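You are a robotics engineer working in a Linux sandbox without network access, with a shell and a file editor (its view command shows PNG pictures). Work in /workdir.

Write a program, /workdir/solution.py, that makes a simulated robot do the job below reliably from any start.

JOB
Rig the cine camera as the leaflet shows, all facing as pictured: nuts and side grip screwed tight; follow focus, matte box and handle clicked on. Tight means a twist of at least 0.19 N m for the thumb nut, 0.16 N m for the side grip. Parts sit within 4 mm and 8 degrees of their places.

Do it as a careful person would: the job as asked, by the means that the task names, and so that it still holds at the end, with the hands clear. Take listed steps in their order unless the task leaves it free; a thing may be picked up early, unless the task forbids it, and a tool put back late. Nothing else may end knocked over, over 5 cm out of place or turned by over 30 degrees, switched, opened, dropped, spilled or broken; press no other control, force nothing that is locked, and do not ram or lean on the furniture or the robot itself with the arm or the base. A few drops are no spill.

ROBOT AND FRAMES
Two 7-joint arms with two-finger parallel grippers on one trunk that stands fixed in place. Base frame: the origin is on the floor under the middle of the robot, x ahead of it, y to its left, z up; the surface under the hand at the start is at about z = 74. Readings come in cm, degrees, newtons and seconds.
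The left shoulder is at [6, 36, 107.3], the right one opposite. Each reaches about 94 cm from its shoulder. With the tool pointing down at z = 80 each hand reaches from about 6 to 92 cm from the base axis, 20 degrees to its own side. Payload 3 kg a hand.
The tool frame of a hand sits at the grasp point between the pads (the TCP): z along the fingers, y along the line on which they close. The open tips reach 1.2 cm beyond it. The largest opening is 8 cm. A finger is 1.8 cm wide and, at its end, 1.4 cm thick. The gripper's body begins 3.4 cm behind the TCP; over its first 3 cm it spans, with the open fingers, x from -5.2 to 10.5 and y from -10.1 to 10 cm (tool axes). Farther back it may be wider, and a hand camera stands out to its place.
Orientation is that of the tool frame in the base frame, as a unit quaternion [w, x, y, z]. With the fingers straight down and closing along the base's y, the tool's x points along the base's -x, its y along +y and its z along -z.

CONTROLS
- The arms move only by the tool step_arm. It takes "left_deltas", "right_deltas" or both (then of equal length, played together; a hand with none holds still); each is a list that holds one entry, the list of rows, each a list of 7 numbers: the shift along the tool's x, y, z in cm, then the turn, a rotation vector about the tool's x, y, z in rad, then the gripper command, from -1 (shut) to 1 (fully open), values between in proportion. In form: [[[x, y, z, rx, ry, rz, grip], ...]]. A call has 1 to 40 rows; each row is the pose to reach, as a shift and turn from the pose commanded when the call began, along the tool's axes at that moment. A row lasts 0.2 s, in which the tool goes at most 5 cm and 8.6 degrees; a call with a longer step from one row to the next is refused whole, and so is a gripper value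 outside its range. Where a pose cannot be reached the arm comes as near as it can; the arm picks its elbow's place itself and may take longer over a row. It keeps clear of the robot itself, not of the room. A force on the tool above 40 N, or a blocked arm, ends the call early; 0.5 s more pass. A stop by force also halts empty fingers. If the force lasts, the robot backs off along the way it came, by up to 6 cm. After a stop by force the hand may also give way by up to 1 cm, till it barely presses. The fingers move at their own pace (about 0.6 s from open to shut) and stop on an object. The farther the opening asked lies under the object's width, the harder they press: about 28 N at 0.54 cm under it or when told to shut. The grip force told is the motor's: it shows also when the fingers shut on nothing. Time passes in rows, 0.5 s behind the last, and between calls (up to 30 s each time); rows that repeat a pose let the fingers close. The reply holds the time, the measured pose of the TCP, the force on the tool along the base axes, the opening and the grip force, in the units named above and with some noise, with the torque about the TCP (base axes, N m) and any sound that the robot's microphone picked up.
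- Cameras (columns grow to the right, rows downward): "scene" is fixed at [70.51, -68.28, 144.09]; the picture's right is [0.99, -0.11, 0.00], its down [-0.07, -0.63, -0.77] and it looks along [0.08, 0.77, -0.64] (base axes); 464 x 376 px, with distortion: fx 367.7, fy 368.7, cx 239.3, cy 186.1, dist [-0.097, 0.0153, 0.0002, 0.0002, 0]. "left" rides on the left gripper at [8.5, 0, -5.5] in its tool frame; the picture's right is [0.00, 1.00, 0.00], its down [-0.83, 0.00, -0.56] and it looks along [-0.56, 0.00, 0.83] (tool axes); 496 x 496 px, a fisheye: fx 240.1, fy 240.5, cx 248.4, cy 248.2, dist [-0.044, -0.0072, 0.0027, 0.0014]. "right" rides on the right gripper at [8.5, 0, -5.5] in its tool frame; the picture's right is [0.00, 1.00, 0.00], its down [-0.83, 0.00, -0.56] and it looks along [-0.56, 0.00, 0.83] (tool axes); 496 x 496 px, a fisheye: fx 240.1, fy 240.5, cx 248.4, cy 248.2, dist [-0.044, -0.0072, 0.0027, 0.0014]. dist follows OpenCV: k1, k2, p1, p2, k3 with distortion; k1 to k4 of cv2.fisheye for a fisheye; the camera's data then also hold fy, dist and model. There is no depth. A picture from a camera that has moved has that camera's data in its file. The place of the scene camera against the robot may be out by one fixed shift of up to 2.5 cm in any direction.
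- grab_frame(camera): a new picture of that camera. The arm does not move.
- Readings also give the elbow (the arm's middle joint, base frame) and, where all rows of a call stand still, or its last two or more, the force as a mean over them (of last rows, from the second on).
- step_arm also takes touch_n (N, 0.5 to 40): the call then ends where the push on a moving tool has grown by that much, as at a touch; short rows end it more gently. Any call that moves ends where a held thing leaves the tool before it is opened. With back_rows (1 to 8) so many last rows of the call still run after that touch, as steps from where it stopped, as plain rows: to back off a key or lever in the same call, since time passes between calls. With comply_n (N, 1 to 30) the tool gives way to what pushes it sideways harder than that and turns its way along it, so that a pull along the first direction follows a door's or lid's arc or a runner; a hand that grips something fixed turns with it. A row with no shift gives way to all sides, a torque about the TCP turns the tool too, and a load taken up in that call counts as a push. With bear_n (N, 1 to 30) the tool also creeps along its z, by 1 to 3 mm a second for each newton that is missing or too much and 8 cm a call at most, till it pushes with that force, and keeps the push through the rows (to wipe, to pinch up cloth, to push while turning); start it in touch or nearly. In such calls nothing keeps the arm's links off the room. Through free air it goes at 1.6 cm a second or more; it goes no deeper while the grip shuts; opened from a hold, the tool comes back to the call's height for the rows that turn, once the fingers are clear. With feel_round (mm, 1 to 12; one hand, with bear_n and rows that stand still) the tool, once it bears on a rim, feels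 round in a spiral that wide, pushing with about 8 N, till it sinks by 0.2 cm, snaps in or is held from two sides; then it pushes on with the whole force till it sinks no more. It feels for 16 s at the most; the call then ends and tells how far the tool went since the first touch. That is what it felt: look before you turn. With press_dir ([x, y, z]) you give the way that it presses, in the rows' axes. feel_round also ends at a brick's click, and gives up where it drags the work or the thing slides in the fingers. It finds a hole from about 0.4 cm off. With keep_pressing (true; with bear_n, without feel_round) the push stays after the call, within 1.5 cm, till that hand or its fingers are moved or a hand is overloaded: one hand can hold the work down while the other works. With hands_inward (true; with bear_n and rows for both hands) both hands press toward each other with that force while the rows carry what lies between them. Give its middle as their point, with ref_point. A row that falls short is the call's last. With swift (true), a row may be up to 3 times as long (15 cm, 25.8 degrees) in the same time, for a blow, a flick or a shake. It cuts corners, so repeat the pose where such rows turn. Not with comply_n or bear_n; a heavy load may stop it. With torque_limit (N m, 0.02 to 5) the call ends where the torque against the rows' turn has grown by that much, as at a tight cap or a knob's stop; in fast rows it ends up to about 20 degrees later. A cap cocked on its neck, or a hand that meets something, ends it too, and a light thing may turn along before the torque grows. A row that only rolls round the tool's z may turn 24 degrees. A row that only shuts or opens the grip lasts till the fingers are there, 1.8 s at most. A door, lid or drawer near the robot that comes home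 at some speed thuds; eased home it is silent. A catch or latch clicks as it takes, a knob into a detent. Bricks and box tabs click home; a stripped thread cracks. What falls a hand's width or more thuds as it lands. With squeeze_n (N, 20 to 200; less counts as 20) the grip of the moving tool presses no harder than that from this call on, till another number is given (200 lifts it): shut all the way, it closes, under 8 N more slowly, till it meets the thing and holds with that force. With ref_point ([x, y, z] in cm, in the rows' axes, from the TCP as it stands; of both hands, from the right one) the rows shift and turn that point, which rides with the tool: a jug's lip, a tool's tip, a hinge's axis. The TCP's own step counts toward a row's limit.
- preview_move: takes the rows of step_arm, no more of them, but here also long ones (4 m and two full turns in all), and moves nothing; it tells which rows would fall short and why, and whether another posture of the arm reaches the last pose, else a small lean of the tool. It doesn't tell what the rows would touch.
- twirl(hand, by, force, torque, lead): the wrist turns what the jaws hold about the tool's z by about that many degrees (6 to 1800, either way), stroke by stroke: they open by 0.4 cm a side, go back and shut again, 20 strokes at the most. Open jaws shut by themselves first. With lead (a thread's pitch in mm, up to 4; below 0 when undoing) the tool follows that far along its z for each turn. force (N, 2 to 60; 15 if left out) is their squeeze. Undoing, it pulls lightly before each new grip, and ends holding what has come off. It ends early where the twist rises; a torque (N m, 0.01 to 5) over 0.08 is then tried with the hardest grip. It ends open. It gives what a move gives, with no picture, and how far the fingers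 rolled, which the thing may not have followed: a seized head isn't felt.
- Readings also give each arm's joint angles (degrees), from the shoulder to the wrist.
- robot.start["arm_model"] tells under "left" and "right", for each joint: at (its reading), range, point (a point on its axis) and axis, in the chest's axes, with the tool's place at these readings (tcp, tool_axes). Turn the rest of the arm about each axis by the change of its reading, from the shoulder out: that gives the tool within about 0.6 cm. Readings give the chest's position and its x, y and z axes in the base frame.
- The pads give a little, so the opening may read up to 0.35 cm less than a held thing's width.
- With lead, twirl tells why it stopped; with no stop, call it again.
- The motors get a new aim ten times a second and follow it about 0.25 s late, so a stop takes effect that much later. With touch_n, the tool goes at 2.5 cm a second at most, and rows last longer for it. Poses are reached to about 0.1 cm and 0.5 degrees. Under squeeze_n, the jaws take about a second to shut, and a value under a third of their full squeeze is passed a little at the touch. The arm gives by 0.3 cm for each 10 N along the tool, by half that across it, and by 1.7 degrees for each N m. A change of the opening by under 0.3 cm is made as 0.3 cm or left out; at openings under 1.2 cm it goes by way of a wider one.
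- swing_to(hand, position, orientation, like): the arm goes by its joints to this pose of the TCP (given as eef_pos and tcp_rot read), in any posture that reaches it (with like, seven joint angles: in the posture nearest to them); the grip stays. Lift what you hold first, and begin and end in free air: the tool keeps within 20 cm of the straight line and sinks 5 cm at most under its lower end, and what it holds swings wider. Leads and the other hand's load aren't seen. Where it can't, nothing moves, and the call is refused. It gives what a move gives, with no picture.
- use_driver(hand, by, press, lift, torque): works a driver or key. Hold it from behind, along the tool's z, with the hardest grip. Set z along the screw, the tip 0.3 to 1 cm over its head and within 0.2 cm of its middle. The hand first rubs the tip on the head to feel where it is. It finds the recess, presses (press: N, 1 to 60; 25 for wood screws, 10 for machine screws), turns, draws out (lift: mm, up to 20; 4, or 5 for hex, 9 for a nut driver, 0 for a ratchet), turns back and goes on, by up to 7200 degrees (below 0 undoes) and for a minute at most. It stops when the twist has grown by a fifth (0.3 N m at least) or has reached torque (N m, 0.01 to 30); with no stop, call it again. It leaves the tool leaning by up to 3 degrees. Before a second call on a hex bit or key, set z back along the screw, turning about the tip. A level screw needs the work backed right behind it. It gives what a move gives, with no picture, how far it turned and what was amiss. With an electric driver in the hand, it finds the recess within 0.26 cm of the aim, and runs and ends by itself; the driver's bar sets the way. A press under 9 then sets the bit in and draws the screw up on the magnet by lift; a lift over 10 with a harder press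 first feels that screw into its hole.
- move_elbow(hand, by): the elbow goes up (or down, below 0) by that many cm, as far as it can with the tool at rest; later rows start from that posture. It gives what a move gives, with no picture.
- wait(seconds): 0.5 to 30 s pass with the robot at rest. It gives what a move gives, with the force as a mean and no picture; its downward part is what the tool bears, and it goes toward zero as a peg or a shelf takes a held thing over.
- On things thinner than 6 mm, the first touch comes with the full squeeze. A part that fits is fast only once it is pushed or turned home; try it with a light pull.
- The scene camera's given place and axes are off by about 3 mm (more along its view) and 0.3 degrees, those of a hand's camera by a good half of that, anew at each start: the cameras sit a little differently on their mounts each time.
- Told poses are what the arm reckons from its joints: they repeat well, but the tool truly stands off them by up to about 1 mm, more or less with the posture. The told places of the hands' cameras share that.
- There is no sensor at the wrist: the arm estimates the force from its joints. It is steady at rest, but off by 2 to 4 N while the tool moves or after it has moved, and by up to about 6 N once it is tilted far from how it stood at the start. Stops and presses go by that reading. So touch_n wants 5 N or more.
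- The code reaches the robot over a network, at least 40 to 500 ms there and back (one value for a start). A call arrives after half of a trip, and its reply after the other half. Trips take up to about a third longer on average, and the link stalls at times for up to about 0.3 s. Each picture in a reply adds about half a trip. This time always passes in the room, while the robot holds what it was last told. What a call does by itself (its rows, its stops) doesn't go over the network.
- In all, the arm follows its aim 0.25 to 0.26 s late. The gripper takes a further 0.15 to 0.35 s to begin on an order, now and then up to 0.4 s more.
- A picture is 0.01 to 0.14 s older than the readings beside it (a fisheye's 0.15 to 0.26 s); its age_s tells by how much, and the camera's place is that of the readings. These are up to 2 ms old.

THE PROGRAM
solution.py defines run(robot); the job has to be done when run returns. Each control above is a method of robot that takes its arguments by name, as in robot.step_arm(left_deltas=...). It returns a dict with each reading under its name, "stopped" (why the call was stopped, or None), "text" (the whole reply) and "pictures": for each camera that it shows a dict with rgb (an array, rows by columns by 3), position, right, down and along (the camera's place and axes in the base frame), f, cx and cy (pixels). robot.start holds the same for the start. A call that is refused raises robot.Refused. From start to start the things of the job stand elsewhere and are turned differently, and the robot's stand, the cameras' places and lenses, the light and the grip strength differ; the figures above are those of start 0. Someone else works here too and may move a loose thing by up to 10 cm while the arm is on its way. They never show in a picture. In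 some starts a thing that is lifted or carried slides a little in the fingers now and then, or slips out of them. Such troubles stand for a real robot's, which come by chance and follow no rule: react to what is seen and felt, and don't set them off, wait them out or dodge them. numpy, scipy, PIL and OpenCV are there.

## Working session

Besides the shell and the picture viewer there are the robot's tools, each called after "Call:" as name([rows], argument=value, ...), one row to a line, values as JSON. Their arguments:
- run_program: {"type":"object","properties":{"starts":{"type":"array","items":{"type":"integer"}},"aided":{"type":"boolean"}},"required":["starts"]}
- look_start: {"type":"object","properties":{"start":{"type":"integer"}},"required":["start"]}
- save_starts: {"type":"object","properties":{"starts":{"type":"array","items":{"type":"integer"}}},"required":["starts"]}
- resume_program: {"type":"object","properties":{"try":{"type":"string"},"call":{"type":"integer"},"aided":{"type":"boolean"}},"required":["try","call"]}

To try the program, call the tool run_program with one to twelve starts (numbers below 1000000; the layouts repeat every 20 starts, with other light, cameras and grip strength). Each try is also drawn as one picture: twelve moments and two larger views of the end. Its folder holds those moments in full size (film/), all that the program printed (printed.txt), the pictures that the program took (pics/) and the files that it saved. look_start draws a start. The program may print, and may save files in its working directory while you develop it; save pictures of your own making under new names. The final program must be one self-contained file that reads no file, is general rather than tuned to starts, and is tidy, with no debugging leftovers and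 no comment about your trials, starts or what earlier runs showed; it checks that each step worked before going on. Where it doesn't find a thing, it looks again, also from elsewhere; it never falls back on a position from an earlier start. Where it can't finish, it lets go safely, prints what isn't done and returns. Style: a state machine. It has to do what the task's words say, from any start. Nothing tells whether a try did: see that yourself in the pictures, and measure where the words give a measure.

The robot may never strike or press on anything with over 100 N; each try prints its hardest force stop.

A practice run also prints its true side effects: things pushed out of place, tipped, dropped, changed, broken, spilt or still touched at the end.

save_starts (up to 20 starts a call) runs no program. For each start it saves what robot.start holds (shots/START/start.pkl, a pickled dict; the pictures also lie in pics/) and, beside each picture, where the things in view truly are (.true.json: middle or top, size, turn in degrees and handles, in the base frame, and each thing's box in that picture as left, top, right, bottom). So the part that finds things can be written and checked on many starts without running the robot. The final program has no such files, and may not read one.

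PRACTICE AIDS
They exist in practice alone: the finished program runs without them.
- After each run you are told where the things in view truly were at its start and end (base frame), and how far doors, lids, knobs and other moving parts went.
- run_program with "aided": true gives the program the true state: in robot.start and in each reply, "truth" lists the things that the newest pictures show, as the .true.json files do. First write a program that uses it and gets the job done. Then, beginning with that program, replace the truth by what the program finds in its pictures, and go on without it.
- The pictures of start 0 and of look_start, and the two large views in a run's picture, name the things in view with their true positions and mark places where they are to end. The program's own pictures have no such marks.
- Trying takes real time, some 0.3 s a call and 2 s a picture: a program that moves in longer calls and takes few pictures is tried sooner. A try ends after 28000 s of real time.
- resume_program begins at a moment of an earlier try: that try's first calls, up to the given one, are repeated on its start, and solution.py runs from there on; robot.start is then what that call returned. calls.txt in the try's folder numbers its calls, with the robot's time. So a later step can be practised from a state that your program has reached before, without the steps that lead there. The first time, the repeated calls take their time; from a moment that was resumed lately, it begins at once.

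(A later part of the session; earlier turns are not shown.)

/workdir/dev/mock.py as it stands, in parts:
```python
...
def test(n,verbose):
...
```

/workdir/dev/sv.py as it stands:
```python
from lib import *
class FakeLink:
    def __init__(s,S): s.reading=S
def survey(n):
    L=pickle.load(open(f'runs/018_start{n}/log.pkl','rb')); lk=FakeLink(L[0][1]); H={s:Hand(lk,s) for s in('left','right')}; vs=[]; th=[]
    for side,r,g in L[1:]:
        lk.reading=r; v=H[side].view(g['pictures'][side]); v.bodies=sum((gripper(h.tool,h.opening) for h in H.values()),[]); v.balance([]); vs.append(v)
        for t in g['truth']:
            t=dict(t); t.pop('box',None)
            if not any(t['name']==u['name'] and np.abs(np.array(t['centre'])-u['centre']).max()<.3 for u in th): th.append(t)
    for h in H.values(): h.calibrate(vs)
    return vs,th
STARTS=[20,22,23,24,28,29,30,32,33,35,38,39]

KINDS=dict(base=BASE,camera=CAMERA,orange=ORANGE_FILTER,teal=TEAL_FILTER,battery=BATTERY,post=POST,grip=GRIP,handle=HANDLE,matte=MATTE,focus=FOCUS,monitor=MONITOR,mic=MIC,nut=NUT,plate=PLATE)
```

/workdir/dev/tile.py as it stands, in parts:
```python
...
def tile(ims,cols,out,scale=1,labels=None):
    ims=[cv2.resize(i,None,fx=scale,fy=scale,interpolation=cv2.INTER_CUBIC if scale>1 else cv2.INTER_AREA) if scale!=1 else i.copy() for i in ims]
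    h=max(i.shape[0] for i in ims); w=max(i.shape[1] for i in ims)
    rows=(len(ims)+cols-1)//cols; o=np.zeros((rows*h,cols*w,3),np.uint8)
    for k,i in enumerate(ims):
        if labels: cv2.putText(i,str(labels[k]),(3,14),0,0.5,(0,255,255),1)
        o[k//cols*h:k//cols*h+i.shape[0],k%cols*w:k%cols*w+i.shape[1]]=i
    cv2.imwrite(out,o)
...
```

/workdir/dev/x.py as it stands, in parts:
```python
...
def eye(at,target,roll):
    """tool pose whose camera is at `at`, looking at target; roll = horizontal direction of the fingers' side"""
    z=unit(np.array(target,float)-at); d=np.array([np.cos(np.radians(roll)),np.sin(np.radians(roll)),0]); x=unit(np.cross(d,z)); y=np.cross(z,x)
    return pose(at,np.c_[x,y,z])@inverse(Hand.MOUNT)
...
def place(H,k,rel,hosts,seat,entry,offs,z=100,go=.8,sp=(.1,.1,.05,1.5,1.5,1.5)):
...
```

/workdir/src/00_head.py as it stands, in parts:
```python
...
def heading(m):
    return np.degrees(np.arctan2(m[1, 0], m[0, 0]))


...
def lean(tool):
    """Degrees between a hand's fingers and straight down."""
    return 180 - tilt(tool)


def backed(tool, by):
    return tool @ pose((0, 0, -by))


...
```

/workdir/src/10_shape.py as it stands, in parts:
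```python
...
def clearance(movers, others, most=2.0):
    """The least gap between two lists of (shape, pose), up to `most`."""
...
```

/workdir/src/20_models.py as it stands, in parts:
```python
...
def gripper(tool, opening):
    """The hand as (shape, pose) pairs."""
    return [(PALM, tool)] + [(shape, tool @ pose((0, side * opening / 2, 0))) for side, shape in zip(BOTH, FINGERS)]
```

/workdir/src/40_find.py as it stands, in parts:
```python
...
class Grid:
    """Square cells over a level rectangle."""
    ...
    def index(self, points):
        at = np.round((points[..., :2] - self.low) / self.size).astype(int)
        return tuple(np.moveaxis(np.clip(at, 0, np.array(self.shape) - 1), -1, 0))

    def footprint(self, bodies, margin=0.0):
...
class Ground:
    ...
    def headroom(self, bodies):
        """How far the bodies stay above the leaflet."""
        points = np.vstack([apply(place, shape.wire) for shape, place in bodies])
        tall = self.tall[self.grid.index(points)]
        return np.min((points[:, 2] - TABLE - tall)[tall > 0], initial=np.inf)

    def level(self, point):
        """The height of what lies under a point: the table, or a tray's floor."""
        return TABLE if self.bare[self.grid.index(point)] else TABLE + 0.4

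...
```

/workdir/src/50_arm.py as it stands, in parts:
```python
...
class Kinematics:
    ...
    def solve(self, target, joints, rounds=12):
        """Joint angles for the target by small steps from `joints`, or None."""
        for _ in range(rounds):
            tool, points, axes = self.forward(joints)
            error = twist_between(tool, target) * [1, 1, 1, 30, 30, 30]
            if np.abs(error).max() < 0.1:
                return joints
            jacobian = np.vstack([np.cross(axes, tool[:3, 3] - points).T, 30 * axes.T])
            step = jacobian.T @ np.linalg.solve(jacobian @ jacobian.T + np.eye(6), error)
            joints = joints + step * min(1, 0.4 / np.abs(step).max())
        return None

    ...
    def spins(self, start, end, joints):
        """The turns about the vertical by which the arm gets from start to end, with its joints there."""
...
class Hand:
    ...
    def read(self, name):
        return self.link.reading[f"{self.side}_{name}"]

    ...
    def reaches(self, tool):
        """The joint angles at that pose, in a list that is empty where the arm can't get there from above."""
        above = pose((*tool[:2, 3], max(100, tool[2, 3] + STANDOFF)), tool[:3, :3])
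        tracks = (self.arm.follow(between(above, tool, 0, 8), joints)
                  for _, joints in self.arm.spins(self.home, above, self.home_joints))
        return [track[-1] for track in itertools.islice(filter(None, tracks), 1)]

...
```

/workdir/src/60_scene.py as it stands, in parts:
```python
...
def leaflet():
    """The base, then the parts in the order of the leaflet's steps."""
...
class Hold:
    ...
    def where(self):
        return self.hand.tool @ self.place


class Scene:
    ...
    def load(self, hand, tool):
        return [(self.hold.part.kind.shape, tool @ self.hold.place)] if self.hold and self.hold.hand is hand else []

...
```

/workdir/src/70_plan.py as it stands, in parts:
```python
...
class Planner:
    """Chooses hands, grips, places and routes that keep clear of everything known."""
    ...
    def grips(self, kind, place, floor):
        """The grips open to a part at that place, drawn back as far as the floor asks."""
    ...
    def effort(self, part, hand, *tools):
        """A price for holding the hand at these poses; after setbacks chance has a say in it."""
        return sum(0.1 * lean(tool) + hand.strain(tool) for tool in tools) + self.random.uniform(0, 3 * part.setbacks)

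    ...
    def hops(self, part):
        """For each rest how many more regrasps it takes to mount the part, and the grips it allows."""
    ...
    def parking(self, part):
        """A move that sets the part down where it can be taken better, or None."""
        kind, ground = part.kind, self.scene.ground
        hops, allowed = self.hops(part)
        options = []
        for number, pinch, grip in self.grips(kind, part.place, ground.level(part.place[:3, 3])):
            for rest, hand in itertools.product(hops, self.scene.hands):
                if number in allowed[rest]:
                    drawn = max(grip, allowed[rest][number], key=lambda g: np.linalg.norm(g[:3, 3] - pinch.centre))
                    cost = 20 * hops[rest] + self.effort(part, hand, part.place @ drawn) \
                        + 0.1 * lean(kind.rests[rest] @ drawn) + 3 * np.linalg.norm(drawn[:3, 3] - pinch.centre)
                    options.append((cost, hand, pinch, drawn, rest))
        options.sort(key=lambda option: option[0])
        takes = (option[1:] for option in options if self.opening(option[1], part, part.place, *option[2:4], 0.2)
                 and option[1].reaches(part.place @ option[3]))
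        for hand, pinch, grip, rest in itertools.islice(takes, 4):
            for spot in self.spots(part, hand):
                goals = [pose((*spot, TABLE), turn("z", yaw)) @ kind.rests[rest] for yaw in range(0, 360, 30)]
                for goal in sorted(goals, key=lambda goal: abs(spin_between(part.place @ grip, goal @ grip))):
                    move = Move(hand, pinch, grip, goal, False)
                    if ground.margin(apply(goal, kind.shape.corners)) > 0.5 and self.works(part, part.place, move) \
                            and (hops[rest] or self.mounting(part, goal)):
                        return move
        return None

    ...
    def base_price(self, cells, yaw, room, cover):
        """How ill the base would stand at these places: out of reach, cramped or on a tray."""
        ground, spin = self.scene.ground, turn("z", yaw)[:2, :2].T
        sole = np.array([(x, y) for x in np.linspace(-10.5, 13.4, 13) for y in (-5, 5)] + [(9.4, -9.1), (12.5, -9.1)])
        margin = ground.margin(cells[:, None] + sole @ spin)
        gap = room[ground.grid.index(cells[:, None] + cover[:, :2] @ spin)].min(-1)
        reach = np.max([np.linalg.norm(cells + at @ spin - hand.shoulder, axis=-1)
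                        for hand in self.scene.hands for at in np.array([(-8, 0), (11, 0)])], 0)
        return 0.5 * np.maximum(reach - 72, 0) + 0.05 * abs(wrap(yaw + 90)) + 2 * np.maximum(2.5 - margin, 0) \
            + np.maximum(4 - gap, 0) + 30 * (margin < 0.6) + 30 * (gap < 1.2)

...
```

```bash
cd /workdir && python3 - <<'E'
def sub(f,a,b):
    s=open(f).read(); assert a in s,(f,a); open(f,'w').write(s.replace(a,b))
sub('src/50_arm.py',"""            step = jacobian.T @ np.linalg.solve(jacobian @ jacobian.T + np.eye(6), error)
""","""            ease = -0.5 * joints * [0, 0, 1, 0, 1, 0, 0] * (round_ < 2)
            step = ease + jacobian.T @ np.linalg.solve(jacobian @ jacobian.T + np.eye(6), error - jacobian @ ease)
""")
sub('src/50_arm.py',"for _ in range(rounds)","for round_ in range(rounds)")
sub('src/50_arm.py','by small steps from `joints`, or None."""','by small steps from `joints`, with the elbow kept up, or None."""')
sub('src/70_plan.py',"sum(0.1 * lean(tool) + hand","sum(0.002 * lean(tool) ** 2 + 0.03 * lean(tool) + hand")
sub('src/70_plan.py',"+ 0.1 * lean(kind.rests[rest] @ drawn) +","+ 0.002 * lean(kind.rests[rest] @ drawn) ** 2 +")
sub('src/70_plan.py',"        return 0.5 * np.maximum(reach - 72, 0) +","        return 0.5 * np.maximum(reach - 72, 0) + 0.1 * np.maximum(54 - cells[:, 0], 0) +")
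E
export OMP_NUM_THREADS=1 OPENBLAS_NUM_THREADS=1; python3 dev/mock.py 29; (python3 dev/mock.py 20 22 23 24 28 > /tmp/a.txt 2>&1 & python3 dev/mock.py 30 32 33 35 38 39 > /tmp/b.txt 2>&1; wait); cat /tmp/a.txt /tmp/b.txt
```

```text
start 29
   rod base r MOVE lean 0/0 op 4.3/4.3 goal [54. -7. 74.] -90 cam -101 (0.8s) from [58. -9.] 101 n31 inside True
   follow focus l MOVE lean 8/16 op 7.2/7.2 goal [47. 41. 75.] 24 cam -158 (0.0s)
   follow focus l MOVE lean 31/60 op 7.2/7.2 goal [47. 44. 74.] 30 cam -60 (0.1s)
   follow focus l mount lean 0/0 op 3.8/2.3 goal [54. -2. 76.] -90 cam 90 (0.0s)
   side grip r mount lean 0/0 op 4.9/4.9 goal [ 46. -18.  75.] -0 cam -90 (0.0s)
   cage post r mount lean 0/0 op 3.6/3.6 goal [ 49. -12.  78.] -0 cam -90 (0.1s)
   cage post r mount lean 0/0 op 3.6/3.6 goal [ 58. -12.  78.] 30 cam 90 (0.1s)
   cine camera l mount lean 0/0 op 7.5/7.5 goal [ 54. -10.  78.] -90 cam 180 (0.0s)
   matte box l mount lean 0/0 op 3.0/3.0 goal [54.  3. 76.] -90 cam 180 (0.0s)
   teal filter l mount lean 0/0 op 4.5/4.5 goal [54.  2. 79.] 90 cam 180 (0.0s)
   orange filter l mount lean 0/0 op 4.5/4.5 goal [54.  3. 79.] -90 cam 180 (0.0s)
   top plate r mount lean 1/0 op 8.0/8.0 goal [ 54. -10.  85.] -90 cam -90 (0.0s)
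   thumb nut r mount lean 0/0 op 4.5/4.5 goal [ 49. -12.  86.] -0 cam -90 (0.0s)
   thumb nut r mount lean 0/0 op 4.5/4.5 goal [ 58. -12.  86.] 30 cam 90 (0.0s)
   microphone r mount lean 0/0 op 3.4/4.2 goal [58. -8. 86.] -90 cam -0 (0.0s)
   battery l mount lean 0/0 op 7.4/7.4 goal [ 54. -18.  78.] 90 cam 180 (0.1s)
   top handle r mount lean 0/0 op 4.1/4.1 goal [ 54. -12.  86.] -90 cam -0 (0.0s)
   field monitor r mount lean 0/0 op 3.6/3.6 goal [ 54. -12.  91.] -90 cam -90 (0.0s)
The camera is rigged.
   sim 580 cpu 4
start 20
   rod base l MOVE lean 0/0 op 3.5/3.5 goal [70.  6. 74.] 7 cam -180 (0.9s) from [80.  4.] 7 n10 inside False
   rod base l MOVE lean 0/0 op 4.3/4.3 goal [62.  7. 74.] -80 cam 3 (0.8s) from [70.  6.] 7 n21 inside True
   follow focus l MOVE lean 15/15 op 7.2/7.2 goal [67. 64. 74.] -90 cam 170 (0.2s)
   follow focus l mount lean 0/0 op 3.8/2.3 goal [61. 11. 76.] -80 cam -90 (0.0s)
   matte box l mount lean 0/0 op 3.0/3.0 goal [60. 17. 76.] -80 cam -180 (0.0s)
   microphone r mount lean 0/0 op 3.4/4.2 goal [66.  7. 86.] -80 cam 0 (0.0s)
   battery l mount lean 0/0 op 7.4/7.4 goal [64. -4. 78.] -80 cam -180 (0.1s)
top handle: the right hand finds no way
The camera is rigged.
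   sim 592 cpu 5
start 22
   rod base r MOVE lean 0/0 op 4.3/4.3 goal [65.  1. 74.] -90 cam -159 (0.9s) from [66. -5.] 159 n20 inside True
   follow focus l MOVE lean 15/15 op 7.2/7.2 goal [50.  8. 74.] -90 cam 180 (0.2s)
   matte box l mount lean 0/0 op 3.0/3.0 goal [65. 12. 76.] -90 cam -180 (0.0s)
   microphone r mount lean 0/0 op 3.4/4.2 goal [69.  1. 86.] -90 cam 0 (0.0s)
The camera is rigged.
   sim 538 cpu 4
start 23
   rod base r MOVE lean 0/0 op 4.3/4.3 goal [53. -5. 74.] -80 cam 176 (0.8s) from [ 67. -18.] -166 n22 inside True
   follow focus l MOVE lean 15/15 op 7.2/7.2 goal [57. 43. 74.] -90 cam 170 (0.2s)
   matte box l mount lean 0/0 op 3.0/3.0 goal [51.  5. 76.] -80 cam 180 (0.0s)
top plate: no hand can take it as it lies
top plate: no hand can take it as it lies
top plate: no hand can take it as it lies
top plate: no hand can take it as it lies
top plate: no hand can take it as it lies
top plate: no hand can take it as it lies
top plate: no hand can take it as it lies
top plate: no hand can take it as it lies
top plate: no hand can take it as it lies
Not done: top plate, thumb nut, thumb nut, microphone, battery, top handle, field monitor
   sim 562 cpu 4
start 24
   rod base r MOVE lean 0/0 op 4.3/4.3 goal [56.  1. 74.] -90 cam 170 (0.9s) from [57. -2.] 10 n20 inside True
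   follow focus l MOVE lean 15/15 op 7.2/7.2 goal [53. 50. 74.] -90 cam 180 (0.2s)
   matte box l mount lean 0/0 op 3.0/3.0 goal [56. 11. 76.] -90 cam -180 (0.0s)
   top plate r mount lean 1/0 op 8.0/8.0 goal [56. -2. 85.] -90 cam 90 (0.0s)
   microphone r mount lean 0/0 op 3.4/4.2 goal [60. -0. 86.] -90 cam 0 (0.0s)
   battery l mount lean 0/0 op 7.4/7.4 goal [ 56. -10.  78.] 90 cam 180 (0.1s)
The camera is rigged.
   sim 556 cpu 4
start 28
   rod base l MOVE lean 0/0 op 4.3/4.3 goal [54.  9. 74.] -90 cam -9 (0.8s) from [62. 14.] 9 n19 inside True
   follow focus l MOVE lean 0/0 op 7.2/7.2 goal [50. 64. 74.] -90 cam -0 (0.2s)
   follow focus l mount lean 0/0 op 3.8/2.3 goal [54. 14. 76.] -90 cam -90 (0.1s)
cine camera: no hand can take it as it lies
cine camera: no hand can take it as it lies
cine camera: no hand can take it as it lies
cine camera: no hand can take it as it lies
cine camera: no hand can take it as it lies
cine camera: no hand can take it as it lies
cine camera: no hand can take it as it lies
cine camera: no hand can take it as it lies
cine camera: no hand can take it as it lies
Not done: cine camera, matte box, teal filter, orange filter, top plate, thumb nut, thumb nut, microphone, battery, top handle, field monitor
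   sim 439 cpu 13
start 30
   rod base l MOVE lean 0/0 op 4.3/4.3 goal [70. 11. 74.] -170 cam 6 (0.8s) from [71.  8.] 94 n18 inside True
   follow focus l MOVE lean 15/15 op 7.2/7.2 goal [67. 60. 74.] 90 cam 80 (0.4s)
   follow focus l mount lean 0/0 op 3.8/2.3 goal [74. 12. 76.] -170 cam -90 (0.0s)
   side grip r mount lean 0/0 op 4.9/4.9 goal [58. 16. 75.] 10 cam -30 (0.1s)
   cage post r mount lean 0/0 op 3.6/3.6 goal [64. 14. 78.] 10 cam -30 (0.3s)
   top plate r mount lean 15/15 op 8.0/8.0 goal [67. 11. 85.] -170 cam -90 (0.0s)
top plate: the left hand finds no way
   top plate r mount lean 15/15 op 8.0/8.0 goal [67. 11. 85.] -170 cam -90 (0.0s)
   top handle r MOVE lean 30/2 op 4.1/4.1 goal [ 69. -42.  75.] -90 cam -100 (0.2s)
   top handle r mount lean 28/0 op 4.1/4.1 goal [65. 10. 86.] -170 cam -0 (0.0s)
   field monitor r mount lean 0/0 op 3.6/3.6 goal [65. 10. 91.] -170 cam 90 (0.1s)
The camera is rigged.
   sim 644 cpu 5
start 32
   rod base r MOVE lean 0/0 op 4.3/4.3 goal [60. -3. 74.] -90 cam 172 (0.9s) from [66. -4.] 8 n20 inside True
   follow focus l MOVE lean 15/15 op 7.2/7.2 goal [51. 54. 74.] 30 cam -60 (0.2s)
   follow focus l mount lean 0/0 op 3.8/2.3 goal [60.  2. 76.] -90 cam -90 (0.0s)
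   matte box l MOVE lean 46/2 op 3.0/3.0 goal [55. 42. 74.] -90 cam 180 (0.1s)
   matte box l mount lean 28/15 op 3.0/3.0 goal [60.  8. 76.] -90 cam -180 (0.1s)
   top plate r mount lean 10/0 op 8.0/8.0 goal [60. -6. 85.] -90 cam -90 (0.0s)
   microphone r mount lean 0/0 op 3.4/4.2 goal [64. -4. 86.] -90 cam 0 (0.0s)
   battery l mount lean 0/0 op 7.4/7.4 goal [ 60. -14.  78.] -90 cam -180 (0.1s)
The camera is rigged.
   sim 579 cpu 4
start 33
   rod base r MOVE lean 0/0 op 4.3/4.3 goal [56. -4. 74.] -90 cam 138 (0.9s) from [55. -3.] 42 n25 inside True
   follow focus l MOVE lean 15/15 op 7.2/7.2 goal [64. 46. 74.] -90 cam 180 (0.2s)
   matte box l mount lean 0/0 op 3.0/3.0 goal [56.  6. 76.] -90 cam -180 (0.0s)
   top plate r mount lean 9/0 op 8.0/8.0 goal [56. -7. 85.] -90 cam -90 (0.0s)
   microphone r mount lean 0/0 op 3.4/4.2 goal [60. -5. 86.] -90 cam 0 (0.0s)
   battery l mount lean 0/0 op 7.4/7.4 goal [ 56. -15.  78.] -90 cam -180 (0.1s)
The camera is rigged.
   sim 553 cpu 4
start 35
   rod base l MOVE lean 0/0 op 3.5/3.5 goal [66.  2. 74.] -19 cam -180 (0.9s) from [75.  4.] -19 n10 inside False
   rod base l MOVE lean 0/0 op 4.3/4.3 goal [61.  1. 74.] -90 cam 19 (0.8s) from [66.  2.] -19 n14 inside True
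   follow focus l MOVE lean 15/15 op 7.2/7.2 goal [64. 53. 74.] -90 cam 180 (0.2s)
cine camera: no hand can take it as it lies
cine camera: no hand can take it as it lies
cine camera: no hand can take it as it lies
cine camera: no hand can take it as it lies
cine camera: no hand can take it as it lies
cine camera: no hand can take it as it lies
cine camera: no hand can take it as it lies
cine camera: no hand can take it as it lies
cine camera: no hand can take it as it lies
Not done: cine camera, matte box, teal filter, orange filter, top plate, thumb nut, thumb nut, microphone, battery, top handle, field monitor
   sim 456 cpu 13
start 38
   rod base l MOVE lean 0/0 op 4.3/4.3 goal [58.  9. 74.] -80 cam 85 (0.9s) from [80. 10.] 105 n36 inside True
follow focus: no hand can take it as it lies
follow focus: no hand can take it as it lies
follow focus: no hand can take it as it lies
follow focus: no hand can take it as it lies
follow focus: no hand can take it as it lies
follow focus: no hand can take it as it lies
follow focus: no hand can take it as it lies
follow focus: no hand can take it as it lies
follow focus: no hand can take it as it lies
Not done: follow focus, side grip, cage post, cage post, cine camera, matte box, teal filter, orange filter, top plate, thumb nut, thumb nut, microphone, battery, top handle, field monitor
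   sim 288 cpu 8
start 39
   rod base l MOVE lean 0/0 op 4.3/4.3 goal [54. -2. 74.] -90 cam 82 (0.9s) from [66.  0.] 98 n32 inside True
   follow focus l MOVE lean 15/15 op 7.2/7.2 goal [53. 53. 74.] -90 cam -180 (0.2s)
   matte box l mount lean 0/0 op 3.0/3.0 goal [54.  9. 76.] -90 cam -180 (0.0s)
   microphone r mount lean 0/0 op 3.4/4.2 goal [58. -2. 86.] -90 cam 0 (0.0s)
The camera is rigged.
   sim 538 cpu 4
```

```bash
cd /workdir && cat > dev/t8.py <<'E'
from mock import *
import mock,collections
orig=Planner.route
def route(self,hand,end):
    try: return orig(self,hand,end)
    except Trouble:
        print('NOWAY',np.round(np.degrees(hand.joints)),np.round(hand.aim[:3,3]),round(heading(hand.aim)),np.round(end[:3,3]),round(heading(end)),[(s,np.round(np.degrees(j))) for s,j in hand.arm.spins(hand.aim,end,hand.joints)],hand.reaches(end))
        raise
Planner.route=route
op=Planner.parking
def parking(self,part):
    m=op(self,part)
    if m is None:
        sc=self.scene; print('NOPARK',part.name,np.round(part.place,2).tolist(),sc.ground.level(part.place[:3,3]),self.hops(part)[0])
        for n,pinch,grip in self.grips(part.kind,part.place,sc.ground.level(part.place[:3,3])):
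            b=[b for by in (0,2,4.5,7) for b in gripper(backed(part.place@grip,by),pinch.openings[-1])]
            print('   ',part.kind.pinches.index(pinch),'lean %.0f hd %.0f'%(lean(part.place@grip),heading(part.place@grip)),[(p.name,round(clearance(b,[p.body]),1)) for p in sc.parts if p is not part and clearance(b,[p.body])<.2],'self %.2f head %.1f'%(clearance(b,[part.body]),sc.ground.headroom(b)),[bool(h.reaches(part.place@grip)) for h in sc.hands])
        raise SystemExit
    return m
Planner.parking=parking
for a in sys.argv[1:]:
    try: test(int(a),False)
    except SystemExit: pass
E
OMP_NUM_THREADS=1 OPENBLAS_NUM_THREADS=1 python3 dev/t8.py 20 30 23 38 | grep -v " mount lean" | cut -c1-230
cat > dev/t9.py <<'E'
from mock import *
ims=[]
for n in STARTS:
    pl,g=pickle.load(open(f'dev/stock{n}.pkl','rb')); im=np.zeros(g['bare'].shape+(3,),np.uint8); im[g['top']>0]=60; im[g['bare']]=200; im[...,2]=np.where(g['tall']>0,100+g['tall']*5,im[...,2])
    G=Grid((20,-80),(115,80),.7); im[G.footprint([(p.kind.shape,T) for p,T in zip(leaflet(),pl)])]=(255,120,0); ims.append(im[::-1,::-1])
tile(ims,3,'v/a.png',2,STARTS)
E
python3 dev/t9.py
```

```text
start 20
   rod base l MOVE lean 0/0 op 3.5/3.5 goal [70.  6. 74.] 7 cam -180 (0.9s) from [80.  4.] 7 n10 inside False
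   rod base l MOVE lean 0/0 op 4.3/4.3 goal [62.  7. 74.] -80 cam 3 (0.8s) from [70.  6.] 7 n21 inside True
   follow focus l MOVE lean 15/15 op 7.2/7.2 goal [67. 64. 74.] -90 cam 170 (0.2s)
NOWAY [-13. -30.  -4. 150.  -2.  60. -15.] [ 42. -47. 106.] 180 [ 83. -19.  85.] -92 [(np.float64(87.99725844491553), array([ 11.,  60.,   3.,  56.,  -2.,  63., -75.]))] [array([ 0.21450457,  1.04834265,  0.00497202,  0.98753888, 
        1.10550174, -1.31693448])]
top handle: the right hand finds no way
The camera is rigged.
   sim 592 cpu 5
start 30
   rod base l MOVE lean 0/0 op 4.3/4.3 goal [70. 11. 74.] -170 cam 6 (0.8s) from [71.  8.] 94 n18 inside True
   follow focus l MOVE lean 15/15 op 7.2/7.2 goal [67. 60. 74.] 90 cam 80 (0.4s)
NOWAY [  17.   52.   -0.   57.    0.   71. -153.] [80. 13. 95.] 10 [ 42.  47. 106.] 180 [(np.float64(170.0), array([-13., -30.,  -4., 150.,  -2.,  60., -15.]))] [array([-0.2472276 , -0.51910507, -0.04618165,  2.61494867, -0.026080
        1.04538391, -0.27430458])]
top plate: the left hand finds no way
   top handle r MOVE lean 30/2 op 4.1/4.1 goal [ 69. -42.  75.] -90 cam -100 (0.2s)
The camera is rigged.
   sim 644 cpu 5
start 23
   rod base r MOVE lean 0/0 op 4.3/4.3 goal [53. -5. 74.] -80 cam 176 (0.8s) from [ 67. -18.] -166 n22 inside True
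   follow focus l MOVE lean 15/15 op 7.2/7.2 goal [57. 43. 74.] -90 cam 170 (0.2s)
NOPARK top plate [[0.06, -1.0, -0.01, 58.01], [0.96, 0.06, -0.29, -52.29], [0.29, 0.01, 0.96, 75.0], [0.0, 0.0, 0.0, 1.0]] 74.4 {0: 0}
start 38
   rod base l MOVE lean 0/0 op 4.3/4.3 goal [58.  9. 74.] -80 cam 85 (0.9s) from [80. 10.] 105 n36 inside True
NOPARK follow focus [[0.11, 0.98, 0.18, 60.13], [-0.05, -0.17, 0.98, 37.42], [0.99, -0.12, 0.03, 75.78], [0.0, 0.0, 0.0, 1.0]] 74.4 {0: 0, 1: 1, 2: 1, 3: 2, 4: 1}
    1 lean 44 hd -94 [('matte box', np.float64(-1.0)), ('teal filter', np.float64(-2.4)), ('orange filter', np.float64(-2.2))] self 0.11 head -2.5 [True, False]
    1 lean 29 hd -96 [('teal filter', np.float64(-1.1)), ('orange filter', np.float64(-2.5))] self 0.16 head -1.2 [True, False]
    1 lean 15 hd -98 [('teal filter', np.float64(-0.4)), ('orange filter', np.float64(-2.2))] self 0.28 head -1.2 [True, False]
    1 lean 7 hd -100 [('orange filter', np.float64(-0.4))] self 0.28 head -1.1 [True, False]
    1 lean 18 hd -102 [('orange filter', np.float64(-0.8))] self 0.21 head -1.3 [True, False]
    1 lean 32 hd -104 [('battery', np.float64(-0.6))] self -0.12 head -3.9 [False, False]
    1 lean 29 hd 84 [('teal filter', np.float64(-0.6)), ('orange filter', np.float64(-2.5))] self 0.16 head -1.2 [True, False]
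    1 lean 15 hd 82 [('teal filter', np.float64(-0.7)), ('orange filter', np.float64(-2.2))] self 0.28 head -1.2 [True, False]
    1 lean 7 hd 80 [('teal filter', np.float64(-0.8)), ('orange filter', np.float64(-0.0))] self 0.28 head -1.1 [True, False]
    1 lean 18 hd 78 [('teal filter', np.float64(-0.7)), ('orange filter', np.float64(-0.1))] self 0.21 head -1.2 [True, False]
    1 lean 32 hd 76 [('battery', np.float64(-0.6))] self -0.12 head -1.2 [True, False]
    1 lean 47 hd 73 [('battery', np.float64(-2.4))] self -0.40 head -2.6 [True, False]
    2 lean 59 hd -89 [('matte box', np.float64(0.1)), ('teal filter', np.float64(-2.6)), ('orange filter', np.float64(-2.2))] self -0.39 head -8.4 [True, False]
    2 lean 44 hd -94 [('matte box', np.float64(0.1)), ('teal filter', np.float64(-2.3)), ('orange filter', np.float64(-2.4))] self -0.38 head -2.0 [True, False]
    2 lean 29 hd -96 [('teal filter', np.float64(-1.1)), ('orange filter', np.float64(-2.5))] self -0.37 head -1.8 [True, False]
    2 lean 15 hd -98 [('orange filter', np.float64(-1.0))] self -0.32 head -2.2 [True, False]
    2 lean 7 hd -100 [('orange filter', np.float64(-1.1))] self -0.34 head -2.4 [True, False]
    2 lean 18 hd -102 [('orange filter', np.float64(-0.3))] self -0.36 head -1.3 [True, False]
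    2 lean 32 hd -104 [('battery', np.float64(-1.2))] self -0.38 head -1.4 [False, False]
    2 lean 29 hd 84 [('teal filter', np.float64(-1.0)), ('orange filter', np.float64(-2.5))] self -0.37 head -2.0 [True, False]
    2 lean 15 hd 82 [('teal filter', np.float64(-1.2)), ('orange filter', np.float64(-1.0))] self -0.32 head -2.2 [True, False]
    2 lean 7 hd 80 [('teal filter', np.float64(-0.6))] self -0.34 head -2.4 [True, False]
    2 lean 18 hd 78 [] self -0.40 head -1.3 [True, False]
    2 lean 32 hd 76 [('battery', np.float64(-1.2))] self -0.38 head -3.2 [True, False]
    2 lean 47 hd 73 [('battery', np.float64(-2.6))] self -0.39 head -5.0 [True, False]
    3 lean 7 hd -10 [('cine camera', np.float64(-1.1)), ('teal filter', np.float64(0.1)), ('orange filter', np.float64(-2.3)), ('battery', np.float64(-1.3))] self 0.28 head 3.8 [True, False]
    3 lean 22 hd -10 [('cine camera', np.float64(-2.6)), ('orange filter', np.float64(-2.2)), ('battery', np.float64(-2.3))] self 0.28 head 4.3 [True, False]
    3 lean 37 hd -9 [('cine camera', np.float64(-2.7)), ('matte box', np.float64(-0.9)), ('orange filter', np.float64(-1.1)), ('battery', np.float64(-2.4))] self 0.28 head 1.8 [True, False]
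    3 lean 53 hd -12 [('teal filter', np.float64(-0.8)), ('orange filter', np.float64(-2.1))] self -1.06 head -4.4 [False, False]
    3 lean 38 hd -11 [('teal filter', np.float64(-0.8)), ('orange filter', np.float64(-2.5))] self -1.11 head -2.4 [True, False]
    3 lean 23 hd -11 [('teal filter', np.float64(-0.5)), ('orange filter', np.float64(-2.4))] self -0.30 head -1.3 [False, False]
    3 lean 8 hd -10 [('teal filter', np.float64(-0.2)), ('orange filter', np.float64(-2.3))] self 0.28 head 0.9 [True, False]
    3 lean 7 hd 170 [('teal filter', np.float64(0.1)), ('orange filter', np.float64(-2.3)), ('battery', np.float64(-1.3))] self 0.28 head 3.8 [True, False]
    3 lean 22 hd 170 [('cine camera', np.float64(0.1)), ('orange filter', np.float64(-2.2)), ('battery', np.float64(-2.3))] self 0.28 head 4.3 [True, False]
    3 lean 37 hd 171 [('cine camera', np.float64(-1.2)), ('matte box', np.float64(-0.9)), ('orange filter', np.float64(-1.1)), ('battery', np.float64(-2.4))] self 0.28 head 1.8 [True, False]
    3 lean 52 hd 172 [('cine camera', np.float64(-2.7)), ('matte box', np.float64(-0.9)), ('orange filter', np.float64(-0.2)), ('battery', np.float64(-2.5))] self 0.28 head -0.0 [True, False]
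    3 lean 38 hd 169 [('teal filter', np.float64(-0.8)), ('orange filter', np.float64(-2.5))] self 0.28 head -5.0 [True, False]
    3 lean 23 hd 169 [('teal filter', np.float64(-0.5)), ('orange filter', np.float64(-2.4))] self 0.28 head -2.4 [True, False]
    3 lean 8 hd 170 [('teal filter', np.float64(-0.2)), ('orange filter', np.float64(-2.3))] self 0.28 head 0.6 [True, False]
```

View /workdir/v/a.png

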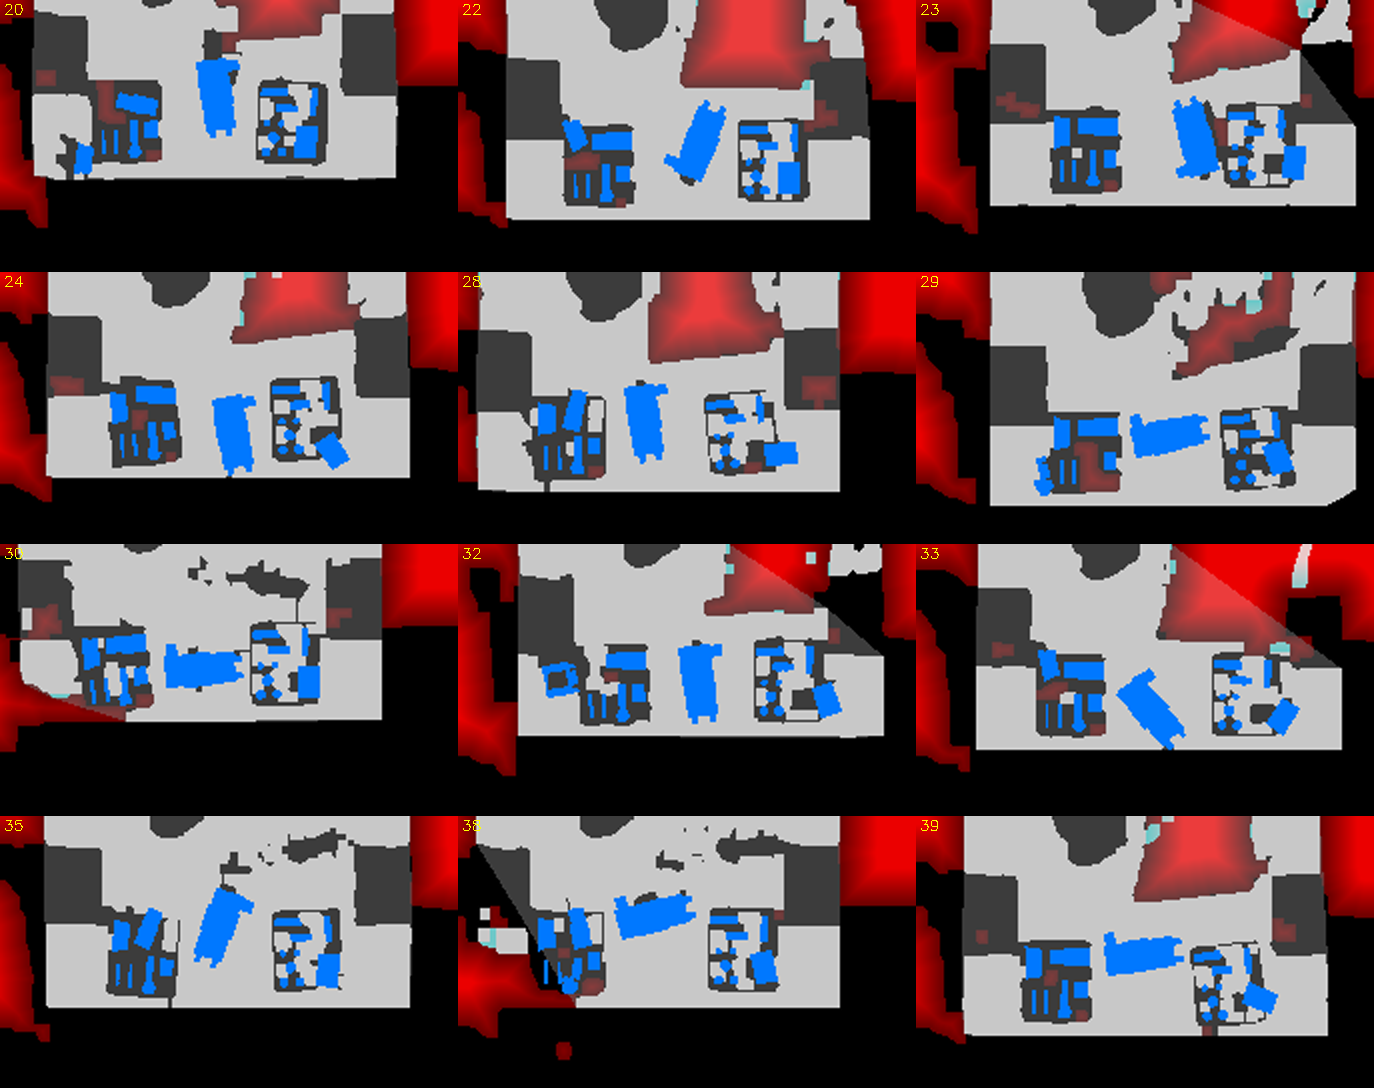

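```bash
cd /workdir; ls; wc -l src/*.py dev/*.py; cat mk.sh
```

```text
__pycache__
dev
mk.sh
pics
runs
shots
solution.py
src
start0
v
    90 src/00_head.py
   161 src/10_shape.py
   140 src/20_models.py
   104 src/25_kinds.py
   133 src/30_view.py
   135 src/35_fit.py
   186 src/40_find.py
   202 src/50_arm.py
   180 src/60_scene.py
   207 src/70_plan.py
   276 src/80_job.py
    32 dev/arm.py
    40 dev/base.py
     6 dev/c.py
    22 dev/col1.py
    12 dev/col2.py
    12 dev/e1.py
    47 dev/e2.py
    35 dev/e3.py
    22 dev/e4.py
    19 dev/e5.py
    18 dev/e6.py
    13 dev/e7.py
    12 dev/e8.py
    22 dev/fit1.py
    19 dev/fit2.py
    18 dev/io_.py
    24 dev/lib.py
    79 dev/mfit.py
    38 dev/mock.py
    11 dev/show1.py
    15 dev/sv.py
     9 dev/t1.py
    15 dev/t2.py
    14 dev/t3.py
    13 dev/t4.py
    10 dev/t5.py
     6 dev/t6.py
     8 dev/t7.py
    23 dev/t8.py
     6 dev/t9.py
    15 dev/tfit.py
    12 dev/tile.py
    29 dev/tmount.py
     9 dev/truth.py
    30 dev/views.py
    85 dev/x.py
  2614 total
#!/bin/bash
cd /workdir; cat "$@" > solution.py; python3 -m py_compile solution.py
```

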